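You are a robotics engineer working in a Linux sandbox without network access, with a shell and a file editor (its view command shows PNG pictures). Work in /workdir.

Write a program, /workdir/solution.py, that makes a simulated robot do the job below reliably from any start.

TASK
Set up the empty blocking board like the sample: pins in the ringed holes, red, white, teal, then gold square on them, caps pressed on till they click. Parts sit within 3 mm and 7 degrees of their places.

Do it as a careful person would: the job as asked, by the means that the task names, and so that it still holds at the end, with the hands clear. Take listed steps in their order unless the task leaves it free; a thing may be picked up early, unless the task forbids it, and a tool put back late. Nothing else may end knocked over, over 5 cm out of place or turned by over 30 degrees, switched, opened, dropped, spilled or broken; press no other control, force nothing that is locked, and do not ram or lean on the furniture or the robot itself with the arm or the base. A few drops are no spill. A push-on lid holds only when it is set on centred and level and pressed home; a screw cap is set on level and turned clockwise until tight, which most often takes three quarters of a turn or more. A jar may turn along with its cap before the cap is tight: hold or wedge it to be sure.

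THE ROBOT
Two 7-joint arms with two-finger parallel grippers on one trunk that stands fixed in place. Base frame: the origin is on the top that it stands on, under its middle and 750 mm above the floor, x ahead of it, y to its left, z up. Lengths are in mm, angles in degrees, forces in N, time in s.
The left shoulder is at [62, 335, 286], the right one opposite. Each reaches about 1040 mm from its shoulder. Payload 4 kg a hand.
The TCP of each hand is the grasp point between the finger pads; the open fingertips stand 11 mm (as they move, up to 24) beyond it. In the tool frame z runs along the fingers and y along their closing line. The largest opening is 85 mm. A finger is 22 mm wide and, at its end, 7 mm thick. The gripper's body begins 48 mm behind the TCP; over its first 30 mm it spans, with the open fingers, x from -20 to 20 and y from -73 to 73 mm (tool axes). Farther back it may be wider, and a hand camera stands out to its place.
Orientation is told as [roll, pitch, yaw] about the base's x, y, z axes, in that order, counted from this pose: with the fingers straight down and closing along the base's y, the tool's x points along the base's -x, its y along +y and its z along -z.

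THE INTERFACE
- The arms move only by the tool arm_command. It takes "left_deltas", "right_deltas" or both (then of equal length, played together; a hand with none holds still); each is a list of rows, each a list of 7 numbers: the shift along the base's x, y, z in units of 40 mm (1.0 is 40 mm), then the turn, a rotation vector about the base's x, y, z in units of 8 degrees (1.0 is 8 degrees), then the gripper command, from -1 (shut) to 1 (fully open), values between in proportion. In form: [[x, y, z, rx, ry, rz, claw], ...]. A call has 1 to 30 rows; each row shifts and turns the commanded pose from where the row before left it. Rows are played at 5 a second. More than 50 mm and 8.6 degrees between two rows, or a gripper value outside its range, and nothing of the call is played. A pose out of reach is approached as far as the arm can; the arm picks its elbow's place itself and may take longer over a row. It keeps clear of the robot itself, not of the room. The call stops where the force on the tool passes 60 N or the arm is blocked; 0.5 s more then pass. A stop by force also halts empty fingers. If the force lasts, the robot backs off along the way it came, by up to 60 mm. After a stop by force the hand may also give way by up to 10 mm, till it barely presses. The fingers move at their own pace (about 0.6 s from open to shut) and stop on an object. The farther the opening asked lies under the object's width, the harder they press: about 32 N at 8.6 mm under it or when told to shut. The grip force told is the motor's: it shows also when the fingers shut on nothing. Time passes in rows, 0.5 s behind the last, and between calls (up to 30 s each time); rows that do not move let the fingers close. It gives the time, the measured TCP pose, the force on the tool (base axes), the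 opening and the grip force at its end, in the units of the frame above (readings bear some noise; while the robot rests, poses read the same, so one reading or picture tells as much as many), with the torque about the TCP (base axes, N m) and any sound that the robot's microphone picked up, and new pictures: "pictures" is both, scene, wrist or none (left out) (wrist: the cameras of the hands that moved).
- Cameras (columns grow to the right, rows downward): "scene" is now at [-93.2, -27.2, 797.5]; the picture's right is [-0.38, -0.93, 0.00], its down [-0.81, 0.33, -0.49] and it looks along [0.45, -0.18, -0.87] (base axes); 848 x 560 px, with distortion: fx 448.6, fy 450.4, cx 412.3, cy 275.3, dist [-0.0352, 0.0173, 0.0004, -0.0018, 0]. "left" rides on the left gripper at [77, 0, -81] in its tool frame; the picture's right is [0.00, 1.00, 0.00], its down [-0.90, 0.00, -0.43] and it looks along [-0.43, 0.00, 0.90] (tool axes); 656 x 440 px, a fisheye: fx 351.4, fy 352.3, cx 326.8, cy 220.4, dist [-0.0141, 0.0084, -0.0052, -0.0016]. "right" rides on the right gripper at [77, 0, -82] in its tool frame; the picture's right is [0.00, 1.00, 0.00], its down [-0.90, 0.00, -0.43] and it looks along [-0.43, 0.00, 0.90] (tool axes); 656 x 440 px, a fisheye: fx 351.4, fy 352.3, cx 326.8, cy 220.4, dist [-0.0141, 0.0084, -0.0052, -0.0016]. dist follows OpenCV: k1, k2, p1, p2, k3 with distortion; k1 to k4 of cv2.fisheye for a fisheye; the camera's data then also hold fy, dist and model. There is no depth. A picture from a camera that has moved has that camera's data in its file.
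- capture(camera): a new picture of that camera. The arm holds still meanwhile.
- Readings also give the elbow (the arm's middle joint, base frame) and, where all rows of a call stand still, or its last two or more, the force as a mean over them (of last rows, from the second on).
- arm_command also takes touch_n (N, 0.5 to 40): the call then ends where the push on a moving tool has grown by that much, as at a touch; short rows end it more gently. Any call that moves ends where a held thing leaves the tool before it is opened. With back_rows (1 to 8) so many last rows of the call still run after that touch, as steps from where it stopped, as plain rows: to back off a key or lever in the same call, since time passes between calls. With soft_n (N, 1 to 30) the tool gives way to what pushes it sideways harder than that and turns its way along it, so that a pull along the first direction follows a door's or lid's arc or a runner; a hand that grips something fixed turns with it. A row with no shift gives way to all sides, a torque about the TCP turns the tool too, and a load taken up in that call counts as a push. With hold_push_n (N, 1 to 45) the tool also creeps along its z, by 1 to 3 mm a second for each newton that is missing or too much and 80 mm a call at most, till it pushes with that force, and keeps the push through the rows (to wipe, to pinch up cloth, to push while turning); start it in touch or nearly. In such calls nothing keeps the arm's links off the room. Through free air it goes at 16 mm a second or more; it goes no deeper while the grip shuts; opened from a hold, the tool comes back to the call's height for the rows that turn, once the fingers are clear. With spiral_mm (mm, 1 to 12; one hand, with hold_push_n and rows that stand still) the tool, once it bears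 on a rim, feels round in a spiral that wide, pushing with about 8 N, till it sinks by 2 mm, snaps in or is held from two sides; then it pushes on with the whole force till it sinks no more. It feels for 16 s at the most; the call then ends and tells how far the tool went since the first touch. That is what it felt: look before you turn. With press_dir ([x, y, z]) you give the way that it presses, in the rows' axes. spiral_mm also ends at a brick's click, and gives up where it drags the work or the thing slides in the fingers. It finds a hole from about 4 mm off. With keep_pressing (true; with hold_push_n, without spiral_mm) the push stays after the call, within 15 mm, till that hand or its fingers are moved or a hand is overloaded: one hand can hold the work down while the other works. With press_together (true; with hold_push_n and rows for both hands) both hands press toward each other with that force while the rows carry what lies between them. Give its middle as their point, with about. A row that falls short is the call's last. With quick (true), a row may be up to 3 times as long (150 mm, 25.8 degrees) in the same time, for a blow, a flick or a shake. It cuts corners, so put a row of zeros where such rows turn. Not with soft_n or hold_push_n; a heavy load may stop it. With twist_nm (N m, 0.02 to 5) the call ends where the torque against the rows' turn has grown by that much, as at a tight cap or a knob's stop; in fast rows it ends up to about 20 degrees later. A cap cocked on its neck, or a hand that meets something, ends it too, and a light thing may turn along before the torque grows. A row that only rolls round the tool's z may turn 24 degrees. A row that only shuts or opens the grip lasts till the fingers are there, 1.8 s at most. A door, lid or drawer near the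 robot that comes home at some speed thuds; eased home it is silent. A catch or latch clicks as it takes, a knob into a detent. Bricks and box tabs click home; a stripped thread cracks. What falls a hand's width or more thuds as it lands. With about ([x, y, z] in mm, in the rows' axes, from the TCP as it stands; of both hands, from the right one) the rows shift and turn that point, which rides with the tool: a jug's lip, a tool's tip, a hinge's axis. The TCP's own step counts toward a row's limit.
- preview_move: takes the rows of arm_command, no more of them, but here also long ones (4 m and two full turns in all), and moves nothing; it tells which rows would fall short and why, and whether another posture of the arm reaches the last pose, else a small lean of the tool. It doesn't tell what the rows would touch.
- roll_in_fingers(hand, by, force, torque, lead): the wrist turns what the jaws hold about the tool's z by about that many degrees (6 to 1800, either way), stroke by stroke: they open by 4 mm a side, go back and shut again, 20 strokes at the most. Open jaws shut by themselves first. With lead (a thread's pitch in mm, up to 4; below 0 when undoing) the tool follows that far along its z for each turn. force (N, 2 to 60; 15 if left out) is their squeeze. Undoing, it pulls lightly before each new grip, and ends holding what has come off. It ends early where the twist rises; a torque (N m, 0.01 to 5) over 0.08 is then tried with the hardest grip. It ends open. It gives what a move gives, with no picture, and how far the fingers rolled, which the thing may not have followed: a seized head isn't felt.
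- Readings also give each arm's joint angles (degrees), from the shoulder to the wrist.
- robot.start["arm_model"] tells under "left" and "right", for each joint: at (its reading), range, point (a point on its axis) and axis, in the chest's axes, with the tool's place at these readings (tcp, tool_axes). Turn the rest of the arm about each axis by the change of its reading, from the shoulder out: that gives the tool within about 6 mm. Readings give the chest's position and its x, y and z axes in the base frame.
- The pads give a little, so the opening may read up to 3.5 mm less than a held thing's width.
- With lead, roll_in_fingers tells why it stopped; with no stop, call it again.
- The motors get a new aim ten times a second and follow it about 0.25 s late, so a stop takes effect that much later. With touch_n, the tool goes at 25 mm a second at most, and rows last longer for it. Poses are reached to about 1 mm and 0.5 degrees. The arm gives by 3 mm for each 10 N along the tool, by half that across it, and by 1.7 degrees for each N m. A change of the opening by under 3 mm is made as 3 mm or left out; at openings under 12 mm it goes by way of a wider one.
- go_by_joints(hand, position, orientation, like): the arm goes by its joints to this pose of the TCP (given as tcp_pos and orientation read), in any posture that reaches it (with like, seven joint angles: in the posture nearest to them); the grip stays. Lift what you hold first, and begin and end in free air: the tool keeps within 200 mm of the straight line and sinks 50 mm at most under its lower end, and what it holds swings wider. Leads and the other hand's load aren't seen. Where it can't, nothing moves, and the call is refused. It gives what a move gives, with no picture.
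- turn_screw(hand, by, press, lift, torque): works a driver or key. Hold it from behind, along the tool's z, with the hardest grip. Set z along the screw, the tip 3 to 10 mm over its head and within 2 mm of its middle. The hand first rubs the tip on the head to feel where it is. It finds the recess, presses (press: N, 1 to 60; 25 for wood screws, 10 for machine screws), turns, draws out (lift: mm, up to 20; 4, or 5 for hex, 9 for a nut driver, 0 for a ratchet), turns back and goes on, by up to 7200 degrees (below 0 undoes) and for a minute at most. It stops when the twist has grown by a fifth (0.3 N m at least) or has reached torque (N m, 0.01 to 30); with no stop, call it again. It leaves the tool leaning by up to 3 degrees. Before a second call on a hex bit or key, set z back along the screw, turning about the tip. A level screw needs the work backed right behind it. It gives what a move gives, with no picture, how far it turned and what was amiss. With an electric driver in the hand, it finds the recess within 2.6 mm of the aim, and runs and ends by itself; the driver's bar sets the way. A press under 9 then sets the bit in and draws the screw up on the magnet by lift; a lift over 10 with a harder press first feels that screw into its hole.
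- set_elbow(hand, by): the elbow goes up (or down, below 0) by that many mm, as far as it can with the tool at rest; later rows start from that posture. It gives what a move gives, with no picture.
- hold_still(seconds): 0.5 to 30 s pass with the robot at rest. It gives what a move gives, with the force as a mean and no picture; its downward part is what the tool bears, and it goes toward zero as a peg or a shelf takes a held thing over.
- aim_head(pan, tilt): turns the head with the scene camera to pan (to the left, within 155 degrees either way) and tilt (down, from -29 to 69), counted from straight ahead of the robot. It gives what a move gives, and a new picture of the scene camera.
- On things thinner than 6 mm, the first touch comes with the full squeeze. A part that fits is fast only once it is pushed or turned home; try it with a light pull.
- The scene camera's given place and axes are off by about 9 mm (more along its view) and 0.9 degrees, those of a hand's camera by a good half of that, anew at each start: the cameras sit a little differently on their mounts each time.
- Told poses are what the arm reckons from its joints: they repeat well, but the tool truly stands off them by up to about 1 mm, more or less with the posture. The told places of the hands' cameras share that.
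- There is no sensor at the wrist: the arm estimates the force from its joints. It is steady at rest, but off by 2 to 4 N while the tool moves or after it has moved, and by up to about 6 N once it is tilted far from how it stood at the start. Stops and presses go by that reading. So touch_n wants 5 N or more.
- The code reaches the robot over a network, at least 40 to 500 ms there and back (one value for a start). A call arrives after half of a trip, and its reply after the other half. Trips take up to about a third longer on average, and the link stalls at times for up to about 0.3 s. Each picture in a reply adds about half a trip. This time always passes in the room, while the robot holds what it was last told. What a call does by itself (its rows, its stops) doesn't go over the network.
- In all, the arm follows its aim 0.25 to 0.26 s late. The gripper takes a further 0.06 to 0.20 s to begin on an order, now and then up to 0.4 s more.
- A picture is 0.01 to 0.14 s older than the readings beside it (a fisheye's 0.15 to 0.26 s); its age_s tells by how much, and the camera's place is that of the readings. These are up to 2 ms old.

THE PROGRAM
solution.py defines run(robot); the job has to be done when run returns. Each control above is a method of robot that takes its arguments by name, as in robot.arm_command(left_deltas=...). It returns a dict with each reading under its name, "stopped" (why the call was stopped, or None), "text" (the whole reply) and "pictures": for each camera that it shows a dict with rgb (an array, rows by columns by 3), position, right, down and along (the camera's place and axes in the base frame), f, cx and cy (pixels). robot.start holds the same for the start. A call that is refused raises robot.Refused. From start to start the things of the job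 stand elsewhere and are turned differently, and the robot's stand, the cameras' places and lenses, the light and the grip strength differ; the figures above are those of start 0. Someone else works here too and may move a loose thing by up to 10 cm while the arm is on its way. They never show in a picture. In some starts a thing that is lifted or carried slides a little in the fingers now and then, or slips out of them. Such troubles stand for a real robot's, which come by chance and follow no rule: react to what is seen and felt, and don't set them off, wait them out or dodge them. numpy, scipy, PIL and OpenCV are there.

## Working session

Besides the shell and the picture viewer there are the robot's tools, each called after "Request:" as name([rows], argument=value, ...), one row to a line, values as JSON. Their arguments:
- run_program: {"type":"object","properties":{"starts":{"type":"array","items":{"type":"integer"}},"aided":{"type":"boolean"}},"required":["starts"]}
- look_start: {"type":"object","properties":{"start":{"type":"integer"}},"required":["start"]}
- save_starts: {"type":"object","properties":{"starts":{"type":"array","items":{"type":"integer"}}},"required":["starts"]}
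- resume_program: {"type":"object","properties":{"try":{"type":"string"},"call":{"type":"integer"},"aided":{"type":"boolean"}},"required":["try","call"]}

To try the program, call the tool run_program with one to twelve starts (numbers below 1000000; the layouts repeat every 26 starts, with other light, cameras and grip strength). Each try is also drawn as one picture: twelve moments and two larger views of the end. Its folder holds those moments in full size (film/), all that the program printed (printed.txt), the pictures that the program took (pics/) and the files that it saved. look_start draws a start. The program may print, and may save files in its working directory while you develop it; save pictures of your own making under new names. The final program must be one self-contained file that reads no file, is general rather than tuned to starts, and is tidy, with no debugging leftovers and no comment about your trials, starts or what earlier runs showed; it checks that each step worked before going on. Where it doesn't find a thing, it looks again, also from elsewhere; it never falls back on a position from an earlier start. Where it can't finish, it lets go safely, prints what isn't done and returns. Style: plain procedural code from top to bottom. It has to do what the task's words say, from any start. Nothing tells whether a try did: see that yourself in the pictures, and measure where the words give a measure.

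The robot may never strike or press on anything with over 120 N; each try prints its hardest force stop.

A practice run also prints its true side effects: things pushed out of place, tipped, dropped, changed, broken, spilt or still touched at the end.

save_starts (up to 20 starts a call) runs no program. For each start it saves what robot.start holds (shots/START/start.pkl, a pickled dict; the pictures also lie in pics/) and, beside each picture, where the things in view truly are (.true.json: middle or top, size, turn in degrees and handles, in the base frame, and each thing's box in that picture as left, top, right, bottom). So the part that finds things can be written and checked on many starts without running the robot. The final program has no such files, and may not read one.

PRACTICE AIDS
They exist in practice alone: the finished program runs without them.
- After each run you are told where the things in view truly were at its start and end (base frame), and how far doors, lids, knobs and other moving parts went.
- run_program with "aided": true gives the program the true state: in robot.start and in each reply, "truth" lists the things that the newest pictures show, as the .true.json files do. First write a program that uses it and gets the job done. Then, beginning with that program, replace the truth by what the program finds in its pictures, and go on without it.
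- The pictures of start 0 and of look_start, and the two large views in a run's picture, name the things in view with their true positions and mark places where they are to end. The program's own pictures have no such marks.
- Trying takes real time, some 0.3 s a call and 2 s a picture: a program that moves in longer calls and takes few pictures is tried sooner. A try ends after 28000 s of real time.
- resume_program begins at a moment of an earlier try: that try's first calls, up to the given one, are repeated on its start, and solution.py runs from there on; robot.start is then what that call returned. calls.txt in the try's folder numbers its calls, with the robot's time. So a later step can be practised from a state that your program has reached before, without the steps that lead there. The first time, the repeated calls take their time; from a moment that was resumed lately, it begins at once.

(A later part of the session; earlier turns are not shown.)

Request:
run_program(starts=[2,4,5,6,7,8], aided=true)

```text
start 2: the program ran to its end; ended at 339 s after 238 calls; force stops 0; side effects: none; picture: runs/013_start2/film.png
truly, at the start (base frame, mm): blocking board middle [466.0, -252.0, 11.0], turned 24.0 degrees; blocking pin middle [474.0, -60.0, 36.0], turned 30.0 degrees; blocking pin middle [513.0, -37.0, 36.0], turned 30.0 degrees; blocking pin middle [552.0, -15.0, 36.0], turned 30.0 degrees; blocking pin middle [591.0, 8.0, 36.0], turned 30.0 degrees; granny square middle [236.0, -362.0, 19.0], turned 63.0 degrees; granny square middle [357.0, -322.0, 19.0], turned 63.0 degrees; granny square middle [317.0, -403.0, 19.0], turned 63.0 degrees; granny square middle [277.0, -282.0, 19.0], turned 63.0 degrees; pin cap middle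 [392.0, -170.0, 7.0], turned 105.0 degrees; pin cap middle [332.0, -114.0, 7.0], turned 150.0 degrees; pin cap middle [587.0, -78.0, 7.0], turned -94.0 degrees; pin cap middle [610.0, -128.0, 7.0], turned -118.0 degrees; pin rack middle [532.0, -26.0, 10.0], turned 30.0 degrees; drying stand middle [297.0, -342.0, 8.0], turned 63.0 degrees; rubber stamp middle [382.0, 28.0, 39.0], turned 45.0 degrees
truly, at the end (base frame, mm): blocking board middle [459.0, -253.0, 11.0], turned 24.0 degrees; blocking pin middle [433.0, -243.0, 38.0], turned 34.0 degrees; blocking pin middle [468.0, -228.0, 38.0], turned 34.0 degrees; blocking pin middle [449.0, -278.0, 38.0], turned 33.0 degrees; blocking pin middle [483.0, -263.0, 38.0], turned 32.0 degrees; granny square middle [459.0, -253.0, 25.0], turned 114.0 degrees; granny square middle [459.0, -253.0, 31.0], turned 23.0 degrees; granny square middle [458.0, -253.0, 37.0], turned 24.0 degrees; granny square middle [277.0, -282.0, 19.0], turned 63.0 degrees; pin cap middle [392.0, -170.0, 7.0], turned 105.0 degrees; pin cap middle [332.0, -114.0, 7.0], turned 150.0 degrees; pin cap middle [587.0, -78.0, 7.0], turned -94.0 degrees; pin cap middle [610.0, -128.0, 7.0], turned -118.0 degrees; drying stand middle [297.0, -342.0, 8.0], turned 63.0 degrees; sample board middle [139.0, -225.0, 39.0], turned 34.0 degrees; count key middle [232.0, -100.0, 25.0], slid to -0.0 (shut 0.0, open 2.0)
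truly, parts that move: zero key slides from 0 (shut) to 2 (open) mm: -0 at the start, -0 to -0 on the way, -0 at the end; kitchen scale tare button slides from 0 (shut) to 2 (open) mm: -0 at the start, -0 to -0 on the way, -0 at the end; count key slides from 0 (shut) to 2 (open) mm: -0 at the start, -0 to -0 on the way, -0 at the end
 16.0 mm and 15.0 degrees; another posture of the arm reaches the last pose)
  #232 preview take_square/best_plan/reachable right hand would fall short: row 2, 3, 4, 5, 6, 7, 8, 9 (row 2: the arm would meet the robot's body; short by 1.0 mm and 12.0 degrees; another posture of the arm reaches the last pose)
  #233 preview take_square/best_plan/reachable right hand would fall short: row 1, 2, 3, 4, 5, 6, 7, 8 (row 1: joint 4 at its end (1 is at the shoulder); short by 2.0 mm and 10.0 degrees; another posture of the arm reaches the last pose)
  #234 preview take_square/best_plan/reachable right hand would fall short: row 6, 7, 8, 9, 10 (row 6: joint 6, 7 at its end (1 is at the shoulder); short by 7.0 mm and 1.0 degrees; another posture of the arm reaches the last pose)
  #235 preview take_square/best_plan/reachable right hand would fall short: row 7, 8, 9, 10, 11, 12, 13, 14, 15, 16 (row 7: joint 6, 7 at its end (1 is at the shoulder); short by 15.0 mm and 17.0 degrees; another posture of the arm reaches the last pose)
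  #236 preview take_square/best_plan/reachable right hand would fall short: row 6, 7, 8, 9, 10 (row 6: joint 6, 7 at its end (1 is at the shoulder); short by 6.0 mm and 1.0 degrees; another posture of the arm reaches the last pose)
  #237 preview take_square/best_plan/reachable right hand would fall short: row 2, 3, 4, 5, 6, 7, 8, 9 (row 2: the arm would meet the robot's body; short by 1.0 mm and 11.0 degrees; another posture of the arm reaches the last pose)
  #238 preview take_square/best_plan/reachable right hand would fall short: row 6, 7, 8, 9, 10 (row 6: joint 6, 7 at its end (1 is at the shoulder); short by 14.0 mm and 2.0 degrees; another posture of the arm reaches the last pose)
Traceback (most recent call last):
  File "solution.py", line 1328, in inner
    job(Logged(robot))
    ~~~^^^^^^^^^^^^^^^
  File "solution.py", line 1290, in run
    persist(lay_square, level)
    ~~~~~~~^^^^^^^^^^^^^^^^^^^
  File "solution.py", line 1271, in persist
    return step(*details)
  File "solution.py", line 980, in lay_square
    take_square(colour, level)
    ~~~~~~~~~~~^^^^^^^^^^^^^^^
  File "solution.py", line 965, in take_square
    pick, _, end = best_plan(plans)
                   ~~~~~~~~~^^^^^^^
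  File "solution.py", line 643, in best_plan
    raise Missed('no way was found to reach the place')
<run_path>.Missed: no way was found to reach the place
real 580 fix [-4.05  2.26  9.93  0.07 -0.5   0.26] board [ 459.42 -253.29   21.7   -66.07]

start 4: the program ran to its end; ended at 263 s after 146 calls; force stops 0; side effects: block square red is still touched; picture: runs/013_start4/film.png
truly, at the start (base frame, mm): blocking board middle [424.0, -184.0, 11.0], turned 90.0 degrees; blocking pin middle [538.0, -115.0, 36.0], turned 30.0 degrees; blocking pin middle [577.0, -93.0, 36.0], turned 30.0 degrees; blocking pin middle [616.0, -70.0, 36.0], turned 30.0 degrees; blocking pin middle [655.0, -47.0, 36.0], turned 30.0 degrees; granny square middle [193.0, -358.0, 19.0], turned 61.0 degrees; granny square middle [315.0, -322.0, 19.0], turned 61.0 degrees; granny square middle [271.0, -401.0, 19.0], turned 61.0 degrees; granny square middle [236.0, -279.0, 19.0], turned 61.0 degrees; pin cap middle [423.0, -37.0, 7.0], turned -92.0 degrees; pin cap middle [348.0, -61.0, 7.0], turned -72.0 degrees; pin cap middle [451.0, -304.0, 7.0], turned 133.0 degrees; pin cap middle [537.0, -254.0, 7.0], turned -92.0 degrees; drying stand middle [254.0, -340.0, 8.0], turned 61.0 degrees; rubber stamp middle [382.0, 28.0, 39.0], turned 45.0 degrees; pin rack middle [597.0, -81.0, 10.0], turned 30.0 degrees
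truly, at the end (base frame, mm): blocking board middle [421.0, -195.0, 11.0], turned 90.0 degrees; blocking pin middle [402.0, -176.0, 38.0], turned 34.0 degrees; blocking pin middle [440.0, -175.0, 38.0], turned 34.0 degrees; blocking pin middle [402.0, -213.0, 38.0], turned 0.0 degrees; blocking pin middle [440.0, -213.0, 38.0], turned 29.0 degrees; granny square middle [422.0, -196.0, 73.0], turned 89.0 degrees; granny square middle [315.0, -322.0, 19.0], turned 61.0 degrees; granny square middle [271.0, -401.0, 19.0], turned 61.0 degrees; granny square middle [236.0, -279.0, 19.0], turned 61.0 degrees; pin cap middle [423.0, -37.0, 7.0], turned -92.0 degrees; pin cap middle [348.0, -61.0, 7.0], turned -72.0 degrees; pin cap middle [451.0, -304.0, 7.0], turned 133.0 degrees; pin cap middle [537.0, -254.0, 7.0], turned -92.0 degrees; zero key middle [260.0, -72.0, 25.0], slid to -0.0 (shut 0.0, open 2.0); count key middle [232.0, -100.0, 25.0], slid to -0.0 (shut 0.0, open 2.0); pin rack middle [596.0, -82.0, 10.0], turned 30.0 degrees
truly, parts that move: zero key slides from 0 (shut) to 2 (open) mm: -0 at the start, -0 to -0 on the way, -0 at the end; count key slides from 0 (shut) to 2 (open) mm: -0 at the start, -0 to -0 on the way, -0 at the end; kitchen scale tare button slides from 0 (shut) to 2 (open) mm: -0 at the start, -0 to -0 on the way, -0 at the end
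35 lay_square t 245.8 [420.2, -196.9, 99.6] [0.0, 19.9, -89.6] F [0.4, 0.8, -0.8] w 56.7 21.9 J [-41, 57, -77, 119, 54, 47, 29]   
  #136 lay_square/feel t 247.6 [420.7, -196.7, 92.0] [0.2, 20.2, -89.5] F [-1.0, 0.2, -0.7] w 56.7 21.7 J [-41, 58, -76, 119, 56, 45, 28] stopped in row 6 (right hand): the force on the tool changed by as much as was asked; the   
Trying again: the red square did not go over the pins.
  #137 get_clear/rise t 248.8 [420.4, -197.2, 122.5] [0.3, 20.2, -89.5] F [-2.0, 0.7, -0.1] w 56.7 22.1 J [-43, 55, -80, 118, 51, 49, 30]   
  #138 lay_square/travel t 250.7 [420.6, -262.2, 110.3] [0.3, 20.2, -89.6] F [-1.7, 1.5, 0.3] w 56.1 20.5 J [-53, 59, -81, 118, 52, 52, 39]   
  #139 capture lay_square/look
in hand [-0.39 -2.01  0.02 -1.96] 0.6966808085959735
  #140 lay_square t 253.4 [421.0, -197.8, 99.1] [0.1, 20.1, -89.6] F [-0.9, 1.6, -0.3] w 56.1 21.4 J [-42, 57, -77, 119, 54, 46, 29]   
  #141 lay_square/feel t 255.4 [421.6, -197.1, 90.9] [0.0, 20.1, -89.6] F [-0.9, 1.0, -1.0] w 56.1 21.4 J [-41, 58, -75, 119, 55, 45, 28] stopped in row 6 (right hand): the force on the tool changed by as much as was asked; the   
Trying again: the red square did not go over the pins.
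  #142 get_clear/rise t 256.5 [420.7, -197.5, 121.9] [0.0, 20.1, -89.6] F [-2.2, 0.6, -0.7] w 56.1 21.3 J [-43, 55, -80, 118, 51, 49, 31]   
  #143 lay_square/travel t 258.4 [421.0, -262.6, 110.3] [0.1, 20.1, -89.6] F [-1.8, 1.4, -0.1] w 56.1 21.2 J [-53, 59, -81, 118, 52, 52, 39]   
  #144 capture lay_square/look
in hand [-0.23 -2.15 -0.17 -1.94] 0.7003436257812362
  #145 lay_square t 261.0 [420.5, -197.1, 99.5] [-0.1, 20.0, -90.1] F [-0.6, 1.3, 0.2] w 56.1 21.4 J [-41, 57, -77, 119, 54, 46, 28]   
  #146 lay_square/feel t 262.9 [421.4, -197.2, 92.7] [0.0, 20.0, -90.0] F [-0.2, 0.8, 0.4] w 56.1 20.7 J [-41, 57, -76, 119, 55, 45, 28] stopped in row 6 (right hand): the force on the tool changed by as much as was asked; the   
Traceback (most recent call last):
  File "solution.py", line 1328, in inner
    job(Logged(robot))
    ~~~^^^^^^^^^^^^^^^
  File "solution.py", line 1290, in run
    persist(lay_square, level)
    ~~~~~~~^^^^^^^^^^^^^^^^^^^
  File "solution.py", line 1271, in persist
    return step(*details)
  File "solution.py", line 1002, in lay_square
    raise Missed(f'the {colour} square did not go over the pins')
<run_path>.Missed: the red square did not go over the pins
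real 451 fix [ 2.48 -0.27  9.93 -0.33  0.07 -0.27] board [ 421.28 -195.3    21.92    0.25]

start 5: the program ran to its end; ended at 115 s after 129 calls; force stops 0; side effects: none; picture: runs/013_start5/film.png
truly, at the start (base frame, mm): blocking board middle [365.0, -173.0, 11.0], turned -84.0 degrees; blocking pin middle [494.0, -103.0, 36.0], turned 22.0 degrees; blocking pin middle [535.0, -86.0, 36.0], turned 22.0 degrees; blocking pin middle [577.0, -69.0, 36.0], turned 22.0 degrees; blocking pin middle [618.0, -52.0, 36.0], turned 22.0 degrees; granny square middle [175.0, -372.0, 19.0], turned 56.0 degrees; granny square middle [299.0, -346.0, 19.0], turned 56.0 degrees; granny square middle [250.0, -421.0, 19.0], turned 56.0 degrees; granny square middle [224.0, -297.0, 19.0], turned 56.0 degrees; pin cap middle [733.0, 20.0, 7.0], turned -78.0 degrees; pin cap middle [634.0, 33.0, 7.0], turned 9.0 degrees; pin cap middle [524.0, 86.0, 7.0], turned 10.0 degrees; pin cap middle [674.0, 1.0, 7.0], turned 139.0 degrees; drying stand middle [237.0, -359.0, 8.0], turned 56.0 degrees; kitchen scale tare button middle [559.0, 197.0, 19.0], slid to -0.0 (shut 0.0, open 2.0); rubber stamp middle [382.0, 28.0, 39.0], turned 45.0 degrees
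truly, at the end (base frame, mm): blocking board middle [365.0, -173.0, 11.0], turned -84.0 degrees; blocking pin middle [494.0, -103.0, 36.0], turned 22.0 degrees; blocking pin middle [535.0, -86.0, 36.0], turned 22.0 degrees; blocking pin middle [577.0, -69.0, 36.0], turned 22.0 degrees; blocking pin middle [618.0, -52.0, 36.0], turned 22.0 degrees; granny square middle [175.0, -372.0, 19.0], turned 56.0 degrees; granny square middle [299.0, -346.0, 19.0], turned 56.0 degrees; granny square middle [250.0, -421.0, 19.0], turned 56.0 degrees; granny square middle [224.0, -297.0, 19.0], turned 56.0 degrees; pin cap middle [733.0, 20.0, 7.0], turned -78.0 degrees; pin cap middle [634.0, 33.0, 7.0], turned 9.0 degrees; pin cap middle [524.0, 86.0, 7.0], turned 10.0 degrees; pin cap middle [674.0, 1.0, 7.0], turned 139.0 degrees; drying stand middle [237.0, -359.0, 8.0], turned 56.0 degrees; press lever middle [174.0, 463.0, 224.0], turned to -0.0 degrees (shut 0.0, open 65.0); bead cup middle [368.0, 438.0, 30.0], turned 45.0 degrees
truly, parts that move: kitchen scale tare button slides from 0 (shut) to 2 (open) mm: -0 at the start, -0 to -0 on the way, -0 at the end; press lever turns from 0 (shut) to 65 (open) degrees: -0 at the start, -0 to -0 on the way, -0 at the end; zero key slides from 0 (shut) to 2 (open) mm: -0 at the start, -0 to -0 on the way, -0 at the end; count key slides from 0 (shut) to 2 (open) mm: -0 at the start, -0 to -0 on the way, -0 at the end
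e arm would meet the robot's body; short by 38.0 mm and 3.0 degrees; another posture of the arm reaches the last pose)
  #123 preview look_at/best_plan/reachable right hand would fall short: row 1, 2, 3, 4 (row 1: the arm would meet the robot's body; short by 10.0 mm and 1.0 degrees; another posture of the arm reaches the last pose)
  #124 preview look_at/best_plan/reachable right hand would fall short: row 1, 2, 3 (row 1: joint 4 at its end (1 is at the shoulder); short by 29.0 mm and 1.0 degrees; another posture of the arm reaches the last pose)
  #125 preview look_at/best_plan/reachable right hand would fall short: row 1, 2, 3, 4 (row 1: the arm would meet the robot's body; short by 11.0 mm and 1.0 degrees; another posture of the arm reaches the last pose)
  #126 preview look_at/best_plan/reachable right hand would fall short: row 1, 2, 3, 4 (row 1: the arm would meet the robot's body; short by 6.0 mm and 1.0 degrees; another posture of the arm reaches the last pose)
  #127 preview look_at/best_plan/reachable right hand would fall short: row 1, 2, 3, 4 (row 1: the arm would meet the robot's body; short by 9.0 mm and 1.0 degrees; another posture of the arm reaches the last pose)
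  #128 preview look_at/best_plan/reachable right hand would fall short: row 2, 3, 4 (row 2: the arm would meet the robot's body; short by 59.0 mm and 10.0 degrees; another posture of the arm reaches the last pose)
  #129 preview look_at/best_plan/reachable right hand would fall short: row 1, 2, 3 (row 1: the arm would meet the robot's body; short by 46.0 mm and 6.0 degrees; another posture of the arm reaches the last pose)
Traceback (most recent call last):
  File "solution.py", line 1328, in inner
    job(Logged(robot))
    ~~~^^^^^^^^^^^^^^^
  File "solution.py", line 1288, in run
    persist(set_pin)
    ~~~~~~~^^^^^^^^^
  File "solution.py", line 1271, in persist
    return step(*details)
  File "solution.py", line 881, in set_pin
    take_pin()
    ~~~~~~~~^^
  File "solution.py", line 864, in take_pin
    find_rack()
    ~~~~~~~~~^^
  File "solution.py", line 817, in find_rack
    cam = look_at(frame, frame[3] % 180 + 90, 24.0)
  File "solution.py", line 719, in look_at
    travel(*best_plan(views)[0])
            ~~~~~~~~~^^^^^^^
  File "solution.py", line 643, in best_plan
    raise Missed('no way was found to reach the place')
<run_path>.Missed: no way was found to reach the place
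real 221 fix [ 1.91  6.78  1.01 -0.17  0.14  0.54] board [ 363.53 -173.3    22.04  -84.18]

start 6: the program ran to its end; ended at 160 s after 94 calls; force stops 0; side effects: block pin is still touched; picture: runs/013_start6/film.png
truly, at the start (base frame, mm): blocking board middle [435.0, -237.0, 11.0], turned -78.0 degrees; blocking pin middle [488.0, -18.0, 36.0], turned 33.0 degrees; blocking pin middle [526.0, 6.0, 36.0], turned 33.0 degrees; blocking pin middle [564.0, 31.0, 36.0], turned 33.0 degrees; blocking pin middle [602.0, 55.0, 36.0], turned 33.0 degrees; granny square middle [219.0, -392.0, 19.0], turned 81.0 degrees; granny square middle [322.0, -317.0, 19.0], turned 81.0 degrees; granny square middle [307.0, -406.0, 19.0], turned 81.0 degrees; granny square middle [233.0, -303.0, 19.0], turned 81.0 degrees; pin cap middle [314.0, -53.0, 7.0], turned -49.0 degrees; pin cap middle [331.0, -161.0, 7.0], turned -117.0 degrees; pin cap middle [354.0, -29.0, 7.0], turned 131.0 degrees; pin cap middle [626.0, -4.0, 7.0], turned -13.0 degrees; rubber stamp middle [382.0, 28.0, 39.0], turned 45.0 degrees; index card middle [290.0, 120.0, 0.0], turned 135.0 degrees; zero key middle [260.0, -72.0, 25.0], slid to -0.0 (shut 0.0, open 2.0)
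truly, at the end (base frame, mm): blocking board middle [435.0, -237.0, 11.0], turned -78.0 degrees; blocking pin middle [449.0, -215.0, 38.0], turned 33.0 degrees; blocking pin middle [420.0, -259.0, 38.0], turned 33.0 degrees; blocking pin middle [457.0, -252.0, 38.0], turned 33.0 degrees; blocking pin middle [421.0, -216.0, 114.0], turned 33.0 degrees; granny square middle [219.0, -392.0, 19.0], turned 81.0 degrees; granny square middle [322.0, -317.0, 19.0], turned 81.0 degrees; granny square middle [307.0, -406.0, 19.0], turned 81.0 degrees; granny square middle [233.0, -303.0, 19.0], turned 81.0 degrees; pin cap middle [314.0, -53.0, 7.0], turned -49.0 degrees; pin cap middle [331.0, -161.0, 7.0], turned -117.0 degrees; pin cap middle [354.0, -29.0, 7.0], turned 131.0 degrees; pin cap middle [626.0, -4.0, 7.0], turned -13.0 degrees; zero key middle [260.0, -72.0, 25.0], slid to -0.0 (shut 0.0, open 2.0); drying stand middle [270.0, -354.0, 8.0], turned 81.0 degrees; count key middle [232.0, -100.0, 25.0], slid to -0.0 (shut 0.0, open 2.0)
truly, parts that move: zero key slides from 0 (shut) to 2 (open) mm: -0 at the start, -0 to -0 on the way, -0 at the end; press lever turns from 0 (shut) to 65 (open) degrees: -0 at the start, -0 to -0 on the way, -0 at the end; count key slides from 0 (shut) to 2 (open) mm: -0 at the start, -0 to -0 on the way, -0 at the end; kitchen scale tare button slides from 0 (shut) to 2 (open) mm: -0 at the start, -0 to -0 on the way, -0 at the end
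.2 [600.7, 53.8, 93.9] [0.0, 0.1, 122.8] F [-1.8, 1.4, 0.4] w 6.1 25.1 J [40, 60, 14, 48, -13, 73, -86]   
  #78 set_pin/travel t 144.0 [421.1, -217.2, 148.8] [-0.1, 0.1, 122.8] F [0.8, 1.8, 1.5] w 6.1 25.3 J [30, 22, 16, 114, -8, 46, -66]   
  #79 capture set_pin/look
Trying again: no open ringed hole was seen.
  #80 get_clear/rise t 145.4 [420.7, -217.4, 158.3] [-0.1, 0.1, 122.8] F [0.2, 1.8, -0.2] w 6.1 24.9 J [30, 20, 16, 113, -8, 48, -66]   
  #81 set_pin/travel t 147.2 [421.5, -216.4, 148.8] [0.0, 0.1, 122.8] F [-0.6, 1.8, 2.1] w 6.1 24.9 J [30, 22, 16, 113, -8, 46, -66]   
  #82 capture set_pin/look
Trying again: no open ringed hole was seen.
  #83 get_clear/rise t 148.6 [421.1, -216.5, 158.3] [-0.1, 0.1, 122.8] F [-0.7, 0.5, 0.4] w 6.1 25.4 J [30, 20, 16, 113, -8, 48, -67]   
  #84 set_pin/travel t 150.4 [421.0, -216.6, 148.3] [0.0, 0.1, 122.8] F [-0.7, 1.0, 1.2] w 6.1 25.2 J [30, 22, 16, 113, -8, 46, -66]   
  #85 capture set_pin/look
Trying again: no open ringed hole was seen.
  #86 get_clear/rise t 151.9 [420.8, -216.8, 158.5] [-0.1, 0.1, 122.8] F [-1.2, 0.6, -1.4] w 6.1 24.5 J [30, 20, 16, 113, -8, 48, -67]   
  #87 set_pin/travel t 153.7 [421.3, -216.5, 148.9] [0.2, -0.3, 123.3] F [0.3, -0.3, 0.8] w 6.1 25.0 J [29, 22, 16, 113, -8, 47, -65]   
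  #88 capture set_pin/look
Trying again: no open ringed hole was seen.
  #89 get_clear/rise t 155.1 [421.2, -216.7, 158.7] [0.1, -0.3, 123.3] F [0.6, 0.2, -0.3] w 6.1 25.6 J [29, 21, 16, 112, -8, 48, -66]   
  #90 set_pin/travel t 156.9 [420.6, -216.5, 148.7] [0.0, -0.1, 122.9] F [-0.1, 0.8, 1.7] w 6.1 25.4 J [30, 22, 16, 113, -8, 46, -66]   
  #91 capture set_pin/look
Trying again: no open ringed hole was seen.
  #92 get_clear/rise t 158.2 [420.7, -216.7, 158.7] [0.0, -0.1, 122.9] F [0.6, 0.7, -0.1] w 6.1 25.1 J [30, 20, 16, 113, -8, 48, -66]   
  #93 set_pin/travel t 160.0 [421.6, -216.4, 148.6] [0.0, -0.1, 122.9] F [-0.4, 0.8, 1.4] w 6.1 25.6 J [29, 22, 16, 113, -8, 46, -66]   
  #94 capture set_pin/look
Traceback (most recent call last):
  File "solution.py", line 1328, in inner
    job(Logged(robot))
    ~~~^^^^^^^^^^^^^^^
  File "solution.py", line 1288, in run
    persist(set_pin)
    ~~~~~~~^^^^^^^^^
  File "solution.py", line 1271, in persist
    return step(*details)
  File "solution.py", line 893, in set_pin
    raise Missed('no open ringed hole was seen')
<run_path>.Missed: no open ringed hole was seen
real 247 fix [ 0.22 -2.87 -8.44 -0.27 -0.42 -0.26] board [ 434.16 -236.67   21.74   11.73]

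start 7: the program ran to its end; ended at 386 s after 298 calls; force stops 0; side effects: none; picture: runs/013_start7/film.png
truly, at the start (base frame, mm): blocking board middle [395.0, -221.0, 11.0], turned -17.0 degrees; blocking pin middle [469.0, -50.0, 36.0], turned 49.0 degrees; blocking pin middle [498.0, -16.0, 36.0], turned 49.0 degrees; blocking pin middle [528.0, 18.0, 36.0], turned 49.0 degrees; blocking pin middle [558.0, 51.0, 36.0], turned 49.0 degrees; granny square middle [208.0, -401.0, 19.0], turned 60.0 degrees; granny square middle [331.0, -368.0, 19.0], turned 60.0 degrees; granny square middle [286.0, -446.0, 19.0], turned 60.0 degrees; granny square middle [253.0, -323.0, 19.0], turned 60.0 degrees; pin cap middle [479.0, -151.0, 7.0], turned 82.0 degrees; pin cap middle [615.0, -161.0, 7.0], turned 171.0 degrees; pin cap middle [657.0, -84.0, 7.0], turned -119.0 degrees; pin cap middle [529.0, -86.0, 7.0], turned -62.0 degrees; pin rack middle [513.0, 1.0, 10.0], turned 49.0 degrees; kitchen scale tare button middle [559.0, 197.0, 19.0], slid to -0.0 (shut 0.0, open 2.0); rubber stamp middle [382.0, 28.0, 39.0], turned 45.0 degrees
truly, at the end (base frame, mm): blocking board middle [395.0, -221.0, 11.0], turned -17.0 degrees; blocking pin middle [382.0, -197.0, 38.0], turned 49.0 degrees; blocking pin middle [371.0, -233.0, 38.0], turned 48.0 degrees; blocking pin middle [418.0, -208.0, 38.0], turned 49.0 degrees; blocking pin middle [407.0, -244.0, 38.0], turned 22.0 degrees; granny square middle [395.0, -221.0, 25.0], turned 73.0 degrees; granny square middle [394.0, -221.0, 31.0], turned 73.0 degrees; granny square middle [395.0, -221.0, 37.0], turned 73.0 degrees; granny square middle [395.0, -222.0, 43.0], turned -17.0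 degrees; pin cap middle [479.0, -151.0, 7.0], turned 82.0 degrees; pin cap middle [615.0, -161.0, 7.0], turned 171.0 degrees; pin cap middle [657.0, -84.0, 7.0], turned -119.0 degrees; pin cap middle [514.0, 0.0, 27.0], turned -149.0 degrees; pin rack middle [513.0, 0.0, 10.0], turned 49.0 degrees; rubber stamp middle [382.0, 28.0, 39.0], turned 45.0 degrees; zero key middle [260.0, -72.0, 25.0], slid to -0.0 (shut 0.0, open 2.0)
truly, parts that move: kitchen scale tare button slides from 0 (shut) to 2 (open) mm: -0 at the start, -0 to -0 on the way, -0 at the end; zero key slides from 0 (shut) to 2 (open) mm: -0 at the start, -0 to -0 on the way, -0 at the end; count key slides from 0 (shut) to 2 (open) mm: -0 at the start, -0 to -0 on the way, -0 at the end
ther posture of the arm reaches the last pose)
  #293 preview lay_on_rack/best_plan/reachable right hand would fall short: row 2, 3, 4, 5, 6, 7, 8 (row 2: joint 6, 7 at its end (1 is at the shoulder); short by 3.0 mm and 16.0 degrees; another posture of the arm reaches the last pose)
  #294 preview lay_on_rack/best_plan/reachable right hand would fall short: row 2, 3, 4, 5, 6, 7, 8 (row 2: joint 6, 7 at its end (1 is at the shoulder); short by 2.0 mm and 16.0 degrees; another posture of the arm reaches the last pose)
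  #295 preview lay_on_rack/best_plan/reachable right hand would fall short: row 2, 3, 4, 5, 6, 7, 8, 9, 10, 11, 12 (row 2: joint 6, 7 at its end (1 is at the shoulder); short by 2.0 mm and 13.0 degrees; another posture of the arm reaches the last pose)
  #296 preview lay_on_rack/best_plan/reachable right hand would fall short: row 2, 3, 4, 5, 6, 7, 8, 9, 10, 11, 12 (row 2: joint 7 at its end (1 is at the shoulder); short by 2.0 mm and 13.0 degrees; another posture of the arm reaches the last pose)
  #297 preview lay_on_rack/best_plan/reachable right hand would fall short: row 2, 3, 4, 5, 6, 7, 8, 9, 10, 11, 12 (row 2: joint 6, 7 at its end (1 is at the shoulder); short by 3.0 mm and 13.0 degrees; another posture of the arm reaches the last pose)
  #298 preview lay_on_rack/best_plan/reachable right hand would fall short: row 2, 3, 4, 5, 6, 7, 8, 9, 10, 11, 12 (row 2: joint 6, 7 at its end (1 is at the shoulder); short by 3.0 mm and 13.0 degrees; another posture of the arm reaches the last pose)
Traceback (most recent call last):
  File "solution.py", line 1328, in inner
    job(Logged(robot))
    ~~~^^^^^^^^^^^^^^^
  File "solution.py", line 1292, in run
    persist(fit_cap_on_pin, corner)
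    ~~~~~~~^^^^^^^^^^^^^^^^^^^^^^^^
  File "solution.py", line 1271, in persist
    return step(*details)
  File "solution.py", line 1199, in fit_cap_on_pin
    take_cap()
    ~~~~~~~~^^
  File "solution.py", line 1180, in take_cap
    middle = lay_on_rack(*find_cap())
  File "solution.py", line 1145, in lay_on_rack
    pick, _, end = best_plan([(cost + count, poses) for (cost, poses), count in zip(plans, crowded)])
                   ~~~~~~~~~^^^^^^^^^^^^^^^^^^^^^^^^^^^^^^^^^^^^^^^^^^^^^^^^^^^^^^^^^^^^^^^^^^^^^^^^^
  File "solution.py", line 643, in best_plan
    raise Missed('no way was found to reach the place')
<run_path>.Missed: no way was found to reach the place
real 644 fix [-1.42 -0.27 -3.22 -0.49 -0.5  -0.06] board [ 395.06 -220.95   21.93  -17.07]

start 8: the program ran to its end; ended at 243 s after 203 calls; force stops 0; side effects: none; picture: runs/013_start8/film.png
truly, at the start (base frame, mm): blocking board middle [356.0, -164.0, 11.0], turned 48.0 degrees; blocking pin middle [452.0, -92.0, 36.0], turned 39.0 degrees; blocking pin middle [487.0, -64.0, 36.0], turned 39.0 degrees; blocking pin middle [522.0, -36.0, 36.0], turned 39.0 degrees; blocking pin middle [557.0, -8.0, 36.0], turned 39.0 degrees; granny square middle [192.0, -323.0, 19.0], turned 23.0 degrees; granny square middle [310.0, -372.0, 19.0], turned 23.0 degrees; granny square middle [227.0, -406.0, 19.0], turned 23.0 degrees; granny square middle [275.0, -289.0, 19.0], turned 23.0 degrees; pin cap middle [418.0, -348.0, 7.0], turned -80.0 degrees; pin cap middle [626.0, -169.0, 7.0], turned -130.0 degrees; pin cap middle [630.0, -1.0, 7.0], turned -54.0 degrees; pin cap middle [471.0, -256.0, 7.0], turned 46.0 degrees; pin rack middle [504.0, -50.0, 10.0], turned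 39.0 degrees; rubber stamp middle [382.0, 28.0, 39.0], turned 45.0 degrees; kitchen scale tare button middle [559.0, 197.0, 19.0], slid to -0.0 (shut 0.0, open 2.0)
truly, at the end (base frame, mm): blocking board middle [352.0, -161.0, 11.0], turned 53.0 degrees; blocking pin middle [349.0, -134.0, 38.0], turned 42.0 degrees; blocking pin middle [326.0, -164.0, 38.0], turned 42.0 degrees; blocking pin middle [379.0, -157.0, 38.0], turned 42.0 degrees; blocking pin middle [356.0, -187.0, 38.0], turned 54.0 degrees; granny square middle [353.0, -160.0, 25.0], turned 143.0 degrees; granny square middle [310.0, -372.0, 19.0], turned 23.0 degrees; granny square middle [227.0, -406.0, 19.0], turned 23.0 degrees; granny square middle [275.0, -289.0, 19.0], turned 23.0 degrees; pin cap middle [418.0, -348.0, 7.0], turned -80.0 degrees; pin cap middle [626.0, -169.0, 7.0], turned -130.0 degrees; pin cap middle [630.0, -1.0, 7.0], turned -54.0 degrees; pin cap middle [471.0, -256.0, 7.0], turned 46.0 degrees; drying stand middle [251.0, -348.0, 8.0], turned 23.0 degrees; count key middle [232.0, -100.0, 25.0], slid to -0.0 (shut 0.0, open 2.0); sample board middle [99.0, -187.0, 39.0], turned 54.0 degrees
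truly, parts that move: kitchen scale tare button slides from 0 (shut) to 2 (open) mm: -0 at the start, -0 to -0 on the way, -0 at the end; zero key slides from 0 (shut) to 2 (open) mm: -0 at the start, -0 to -0 on the way, -0 at the end; count key slides from 0 (shut) to 2 (open) mm: -0 at the start, -0 to -0 on the way, -0 at the end; press lever turns from 0 (shut) to 65 (open) degrees: -0 at the start, -0 to -0 on the way, -0 at the end
 pose)
  #197 preview take_square/best_plan/reachable right hand would fall short: row 1, 2, 3, 4, 5, 6, 7, 8, 9, 10, 11 (row 1: joint 6, 7 at its end (1 is at the shoulder); short by 22.0 mm and 0.0 degrees; another posture of the arm reaches the last pose)
  #198 preview take_square/best_plan/reachable right hand would fall short: row 13, 14 (row 13: joint 6, 7 at its end (1 is at the shoulder); short by 62.0 mm and 0.0 degrees; another posture of the arm reaches the last pose)
  #199 preview take_square/best_plan/reachable right hand would fall short: row 10, 11, 12, 13, 14 (row 10: joint 6, 7 at its end (1 is at the shoulder); short by 27.0 mm and 14.0 degrees; another posture of the arm reaches the last pose)
  #200 preview take_square/best_plan/reachable right hand would fall short: row 9, 10, 11, 12, 13, 14, 15, 16, 17 (row 9: joint 6, 7 at its end (1 is at the shoulder); short by 11.0 mm and 15.0 degrees; another posture of the arm reaches the last pose)
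  #201 preview take_square/best_plan/reachable right hand would fall short: row 1, 2, 3, 4, 5, 6, 7, 8, 9, 10, 11, 12, 13, 14, 15, 19, 20 (row 1: joint 6, 7 at its end (1 is at the shoulder); short by 22.0 mm and 0.0 degrees; another posture of the arm reaches the last pose)
  #202 preview take_square/best_plan/reachable right hand would fall short: row 1, 2, 3, 4, 5, 6, 7, 8, 9, 10, 11 (row 1: joint 6, 7 at its end (1 is at the shoulder); short by 22.0 mm and 0.0 degrees; another posture of the arm reaches the last pose)
  #203 preview take_square/best_plan/reachable right hand would fall short: row 13, 14 (row 13: joint 6, 7 at its end (1 is at the shoulder); short by 31.0 mm and 0.0 degrees; another posture of the arm reaches the last pose)
Traceback (most recent call last):
  File "solution.py", line 1328, in inner
    job(Logged(robot))
    ~~~^^^^^^^^^^^^^^^
  File "solution.py", line 1290, in run
    persist(lay_square, level)
    ~~~~~~~^^^^^^^^^^^^^^^^^^^
  File "solution.py", line 1271, in persist
    return step(*details)
  File "solution.py", line 980, in lay_square
    take_square(colour, level)
    ~~~~~~~~~~~^^^^^^^^^^^^^^^
  File "solution.py", line 965, in take_square
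    pick, _, end = best_plan(plans)
                   ~~~~~~~~~^^^^^^^
  File "solution.py", line 643, in best_plan
    raise Missed('no way was found to reach the place')
<run_path>.Missed: no way was found to reach the place
real 436 fix [-6.27 -2.31  0.79  0.32  0.08 -0.23] board [ 353.4  -160.     21.08  -37.07]
```

```bash
cd /workdir && ls && wc -l src/* && cat mk.sh dbg.py full.py pr.sh lg.py ed.py && ls runs | tail -30
```

```text
cam0.py
dbg.py
dev.py
e1.py
e2.py
e3.py
e4.py
ed.py
full.py
lg.py
lib0.py
mk.sh
mont.py
old
pics
pr.sh
runs
shots
show.py
solution.py
src
start0
summ.py
t1.py
t2.py
t3.py
t4.py
t5.py
t6.py
t7.py
t8.py
t9.py
  147 src/a_geom.py
  101 src/b_board.py
   58 src/c_rack.py
   86 src/d_square.py
   86 src/e_cap.py
  213 src/m_motion.py
  146 src/n_look.py
   70 src/p_pins.py
   98 src/q_squares.py
  240 src/r_caps.py
   50 src/s_run.py
 1295 total
#!/bin/bash
# mk.sh exp.py : library + debug helpers + experiment
cat /workdir/src/[a-y]_*.py /workdir/dbg.py "$1" > /workdir/solution.py


import pickle, time, sys, traceback
np.set_printoptions(precision=2, suppress=True, linewidth=170)
LOG = []
class Logged:
    def __init__(self, robot):
        self.r = robot; self.start = robot.start; self.Refused = robot.Refused; self.n = 0
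    def __getattr__(self, name):
        def call(**kw):
            who = [f.name for f in traceback.extract_stack()[:-1] if f.name not in ('call', 'play', 'path', 'move', 'run', '<module>', 'persist', 'inner', '_run_code', '_run_module_as_main', 'run_path', '_run_module_code')][-3:]
            r = getattr(self.r, name)(**kw); self.n += 1
            e = dict(n=self.n, name=name, who=who, reply={k: v for k, v in r.items() if k not in ('pictures',)}, fix=S.get('fix'), at=S.get('at'), axes=S.get('axes'),
                     state={k: (np.array(v) if isinstance(v, np.ndarray) else v) for k, v in S.items() if k in ('board', 'rack', 'held', 'point', 'sample', 'aim')})
            if r.get('pictures'):
                e['pics'] = {c: dict(p, rgb=cv2.imencode('.png', p['rgb'])[1]) for c, p in r['pictures'].items()}
            LOG.append(e)
            if name == 'preview_move':
                if 'would fall short' in r['text']: print('  #%d preview' % self.n, '/'.join(who), r['text'][:260].replace('\n', ' '))
            elif name == 'capture':
                print('  #%d capture' % self.n, '/'.join(who))
            elif 'right_tcp_pos' in r:
                print('  #%d' % self.n, '/'.join(who), 't', r['time_s'], r['right_tcp_pos'], r['right_orientation'], 'F', r['right_force'], 'w', r['right_gripper_width'], r['right_grasp_force'],
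                      'J', [round(j) for j in r['right_joint angles']], (r['stopped'] or '')[:90], r.get('heard') or '', r['text'][-300:] if 'spiral_mm' in kw else '')
            return r
        return call
def dump():
    pickle.dump(LOG, open('log.pkl', 'wb'))
def logged(job):
    def inner(robot):
        t = time.time()
        try:
            job(Logged(robot))
        except Exception:
            traceback.print_exc(file=sys.stdout)
        finally:
            dump(); print('real', round(time.time() - t), 'fix', S.get('fix'), 'board', S.get('board'))
    return inner
run = logged(run)
#!/bin/bash
# pr.sh run : compact print
sed -E 's/ J \[[^]]*\]//; s/stopped in row ([0-9]+) \(right hand\): the force on the tool changed.*the  ?/TOUCH /; s/, /,/g' /workdir/runs/$1*/printed.txt | cut -c1-200
from dev import *
def load(run):
    L=pickle.load(open(sorted(glob.glob(f'runs/{run}*/log.pkl'))[0],'rb'))
    for e in L:
        for c,p in e.get('pics',{}).items(): p['rgb']=cv2.imdecode(p['rgb'],1)
    return {e['n']:e for e in L}
def camof(e,fix=None): return mounted(e['pics']['right'], e['fix'] if fix is None else fix)
def truth(e,name): return [t for t in e['reply'].get('truth') or [] if t['name']==name]
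if __name__=='__main__':
    L=load(sys.argv[1]); sc=float(sys.argv[2]); c=[int(v) for v in sys.argv[3].split(',')]; cols=int(sys.argv[4])
    ns=[int(k) for k in sys.argv[5:]] or [n for n in L if 'pics' in L[n]]
    ims=[]
    for k in ns:
        im=cv2.resize(L[k]['pics']['right']['rgb'][c[1]:c[3],c[0]:c[2]],None,fx=sc,fy=sc,interpolation=cv2.INTER_CUBIC if sc>1 else cv2.INTER_AREA)
        cv2.putText(im,str(k),(4,14),0,0.5,(255,255,0),1); ims.append(im)
    while len(ims)%cols: ims.append(ims[0]*0)
    save('/tmp/a.png',np.vstack([np.hstack(ims[i:i+cols]) for i in range(0,len(ims),cols)]))
def sub(f,a,b,cnt=1):
    f='/workdir/'+f; s=open(f).read(); assert a in s,(f,a); open(f,'w').write(s.replace(a,b,cnt))
def cut(f,a,b,new):
    f='/workdir/'+f; s=open(f).read(); i=s.index(a); j=s.index(b,i) if b else len(s); open(f,'w').write(s[:i]+new+s[j:])
003_start0
004_start0
005_start0
006_start0
007_start0
008_start0
009_start0
010_start0
011_start3
012_start1
012_start3
013_start2
013_start4
013_start5
013_start6
013_start7
013_start8
```

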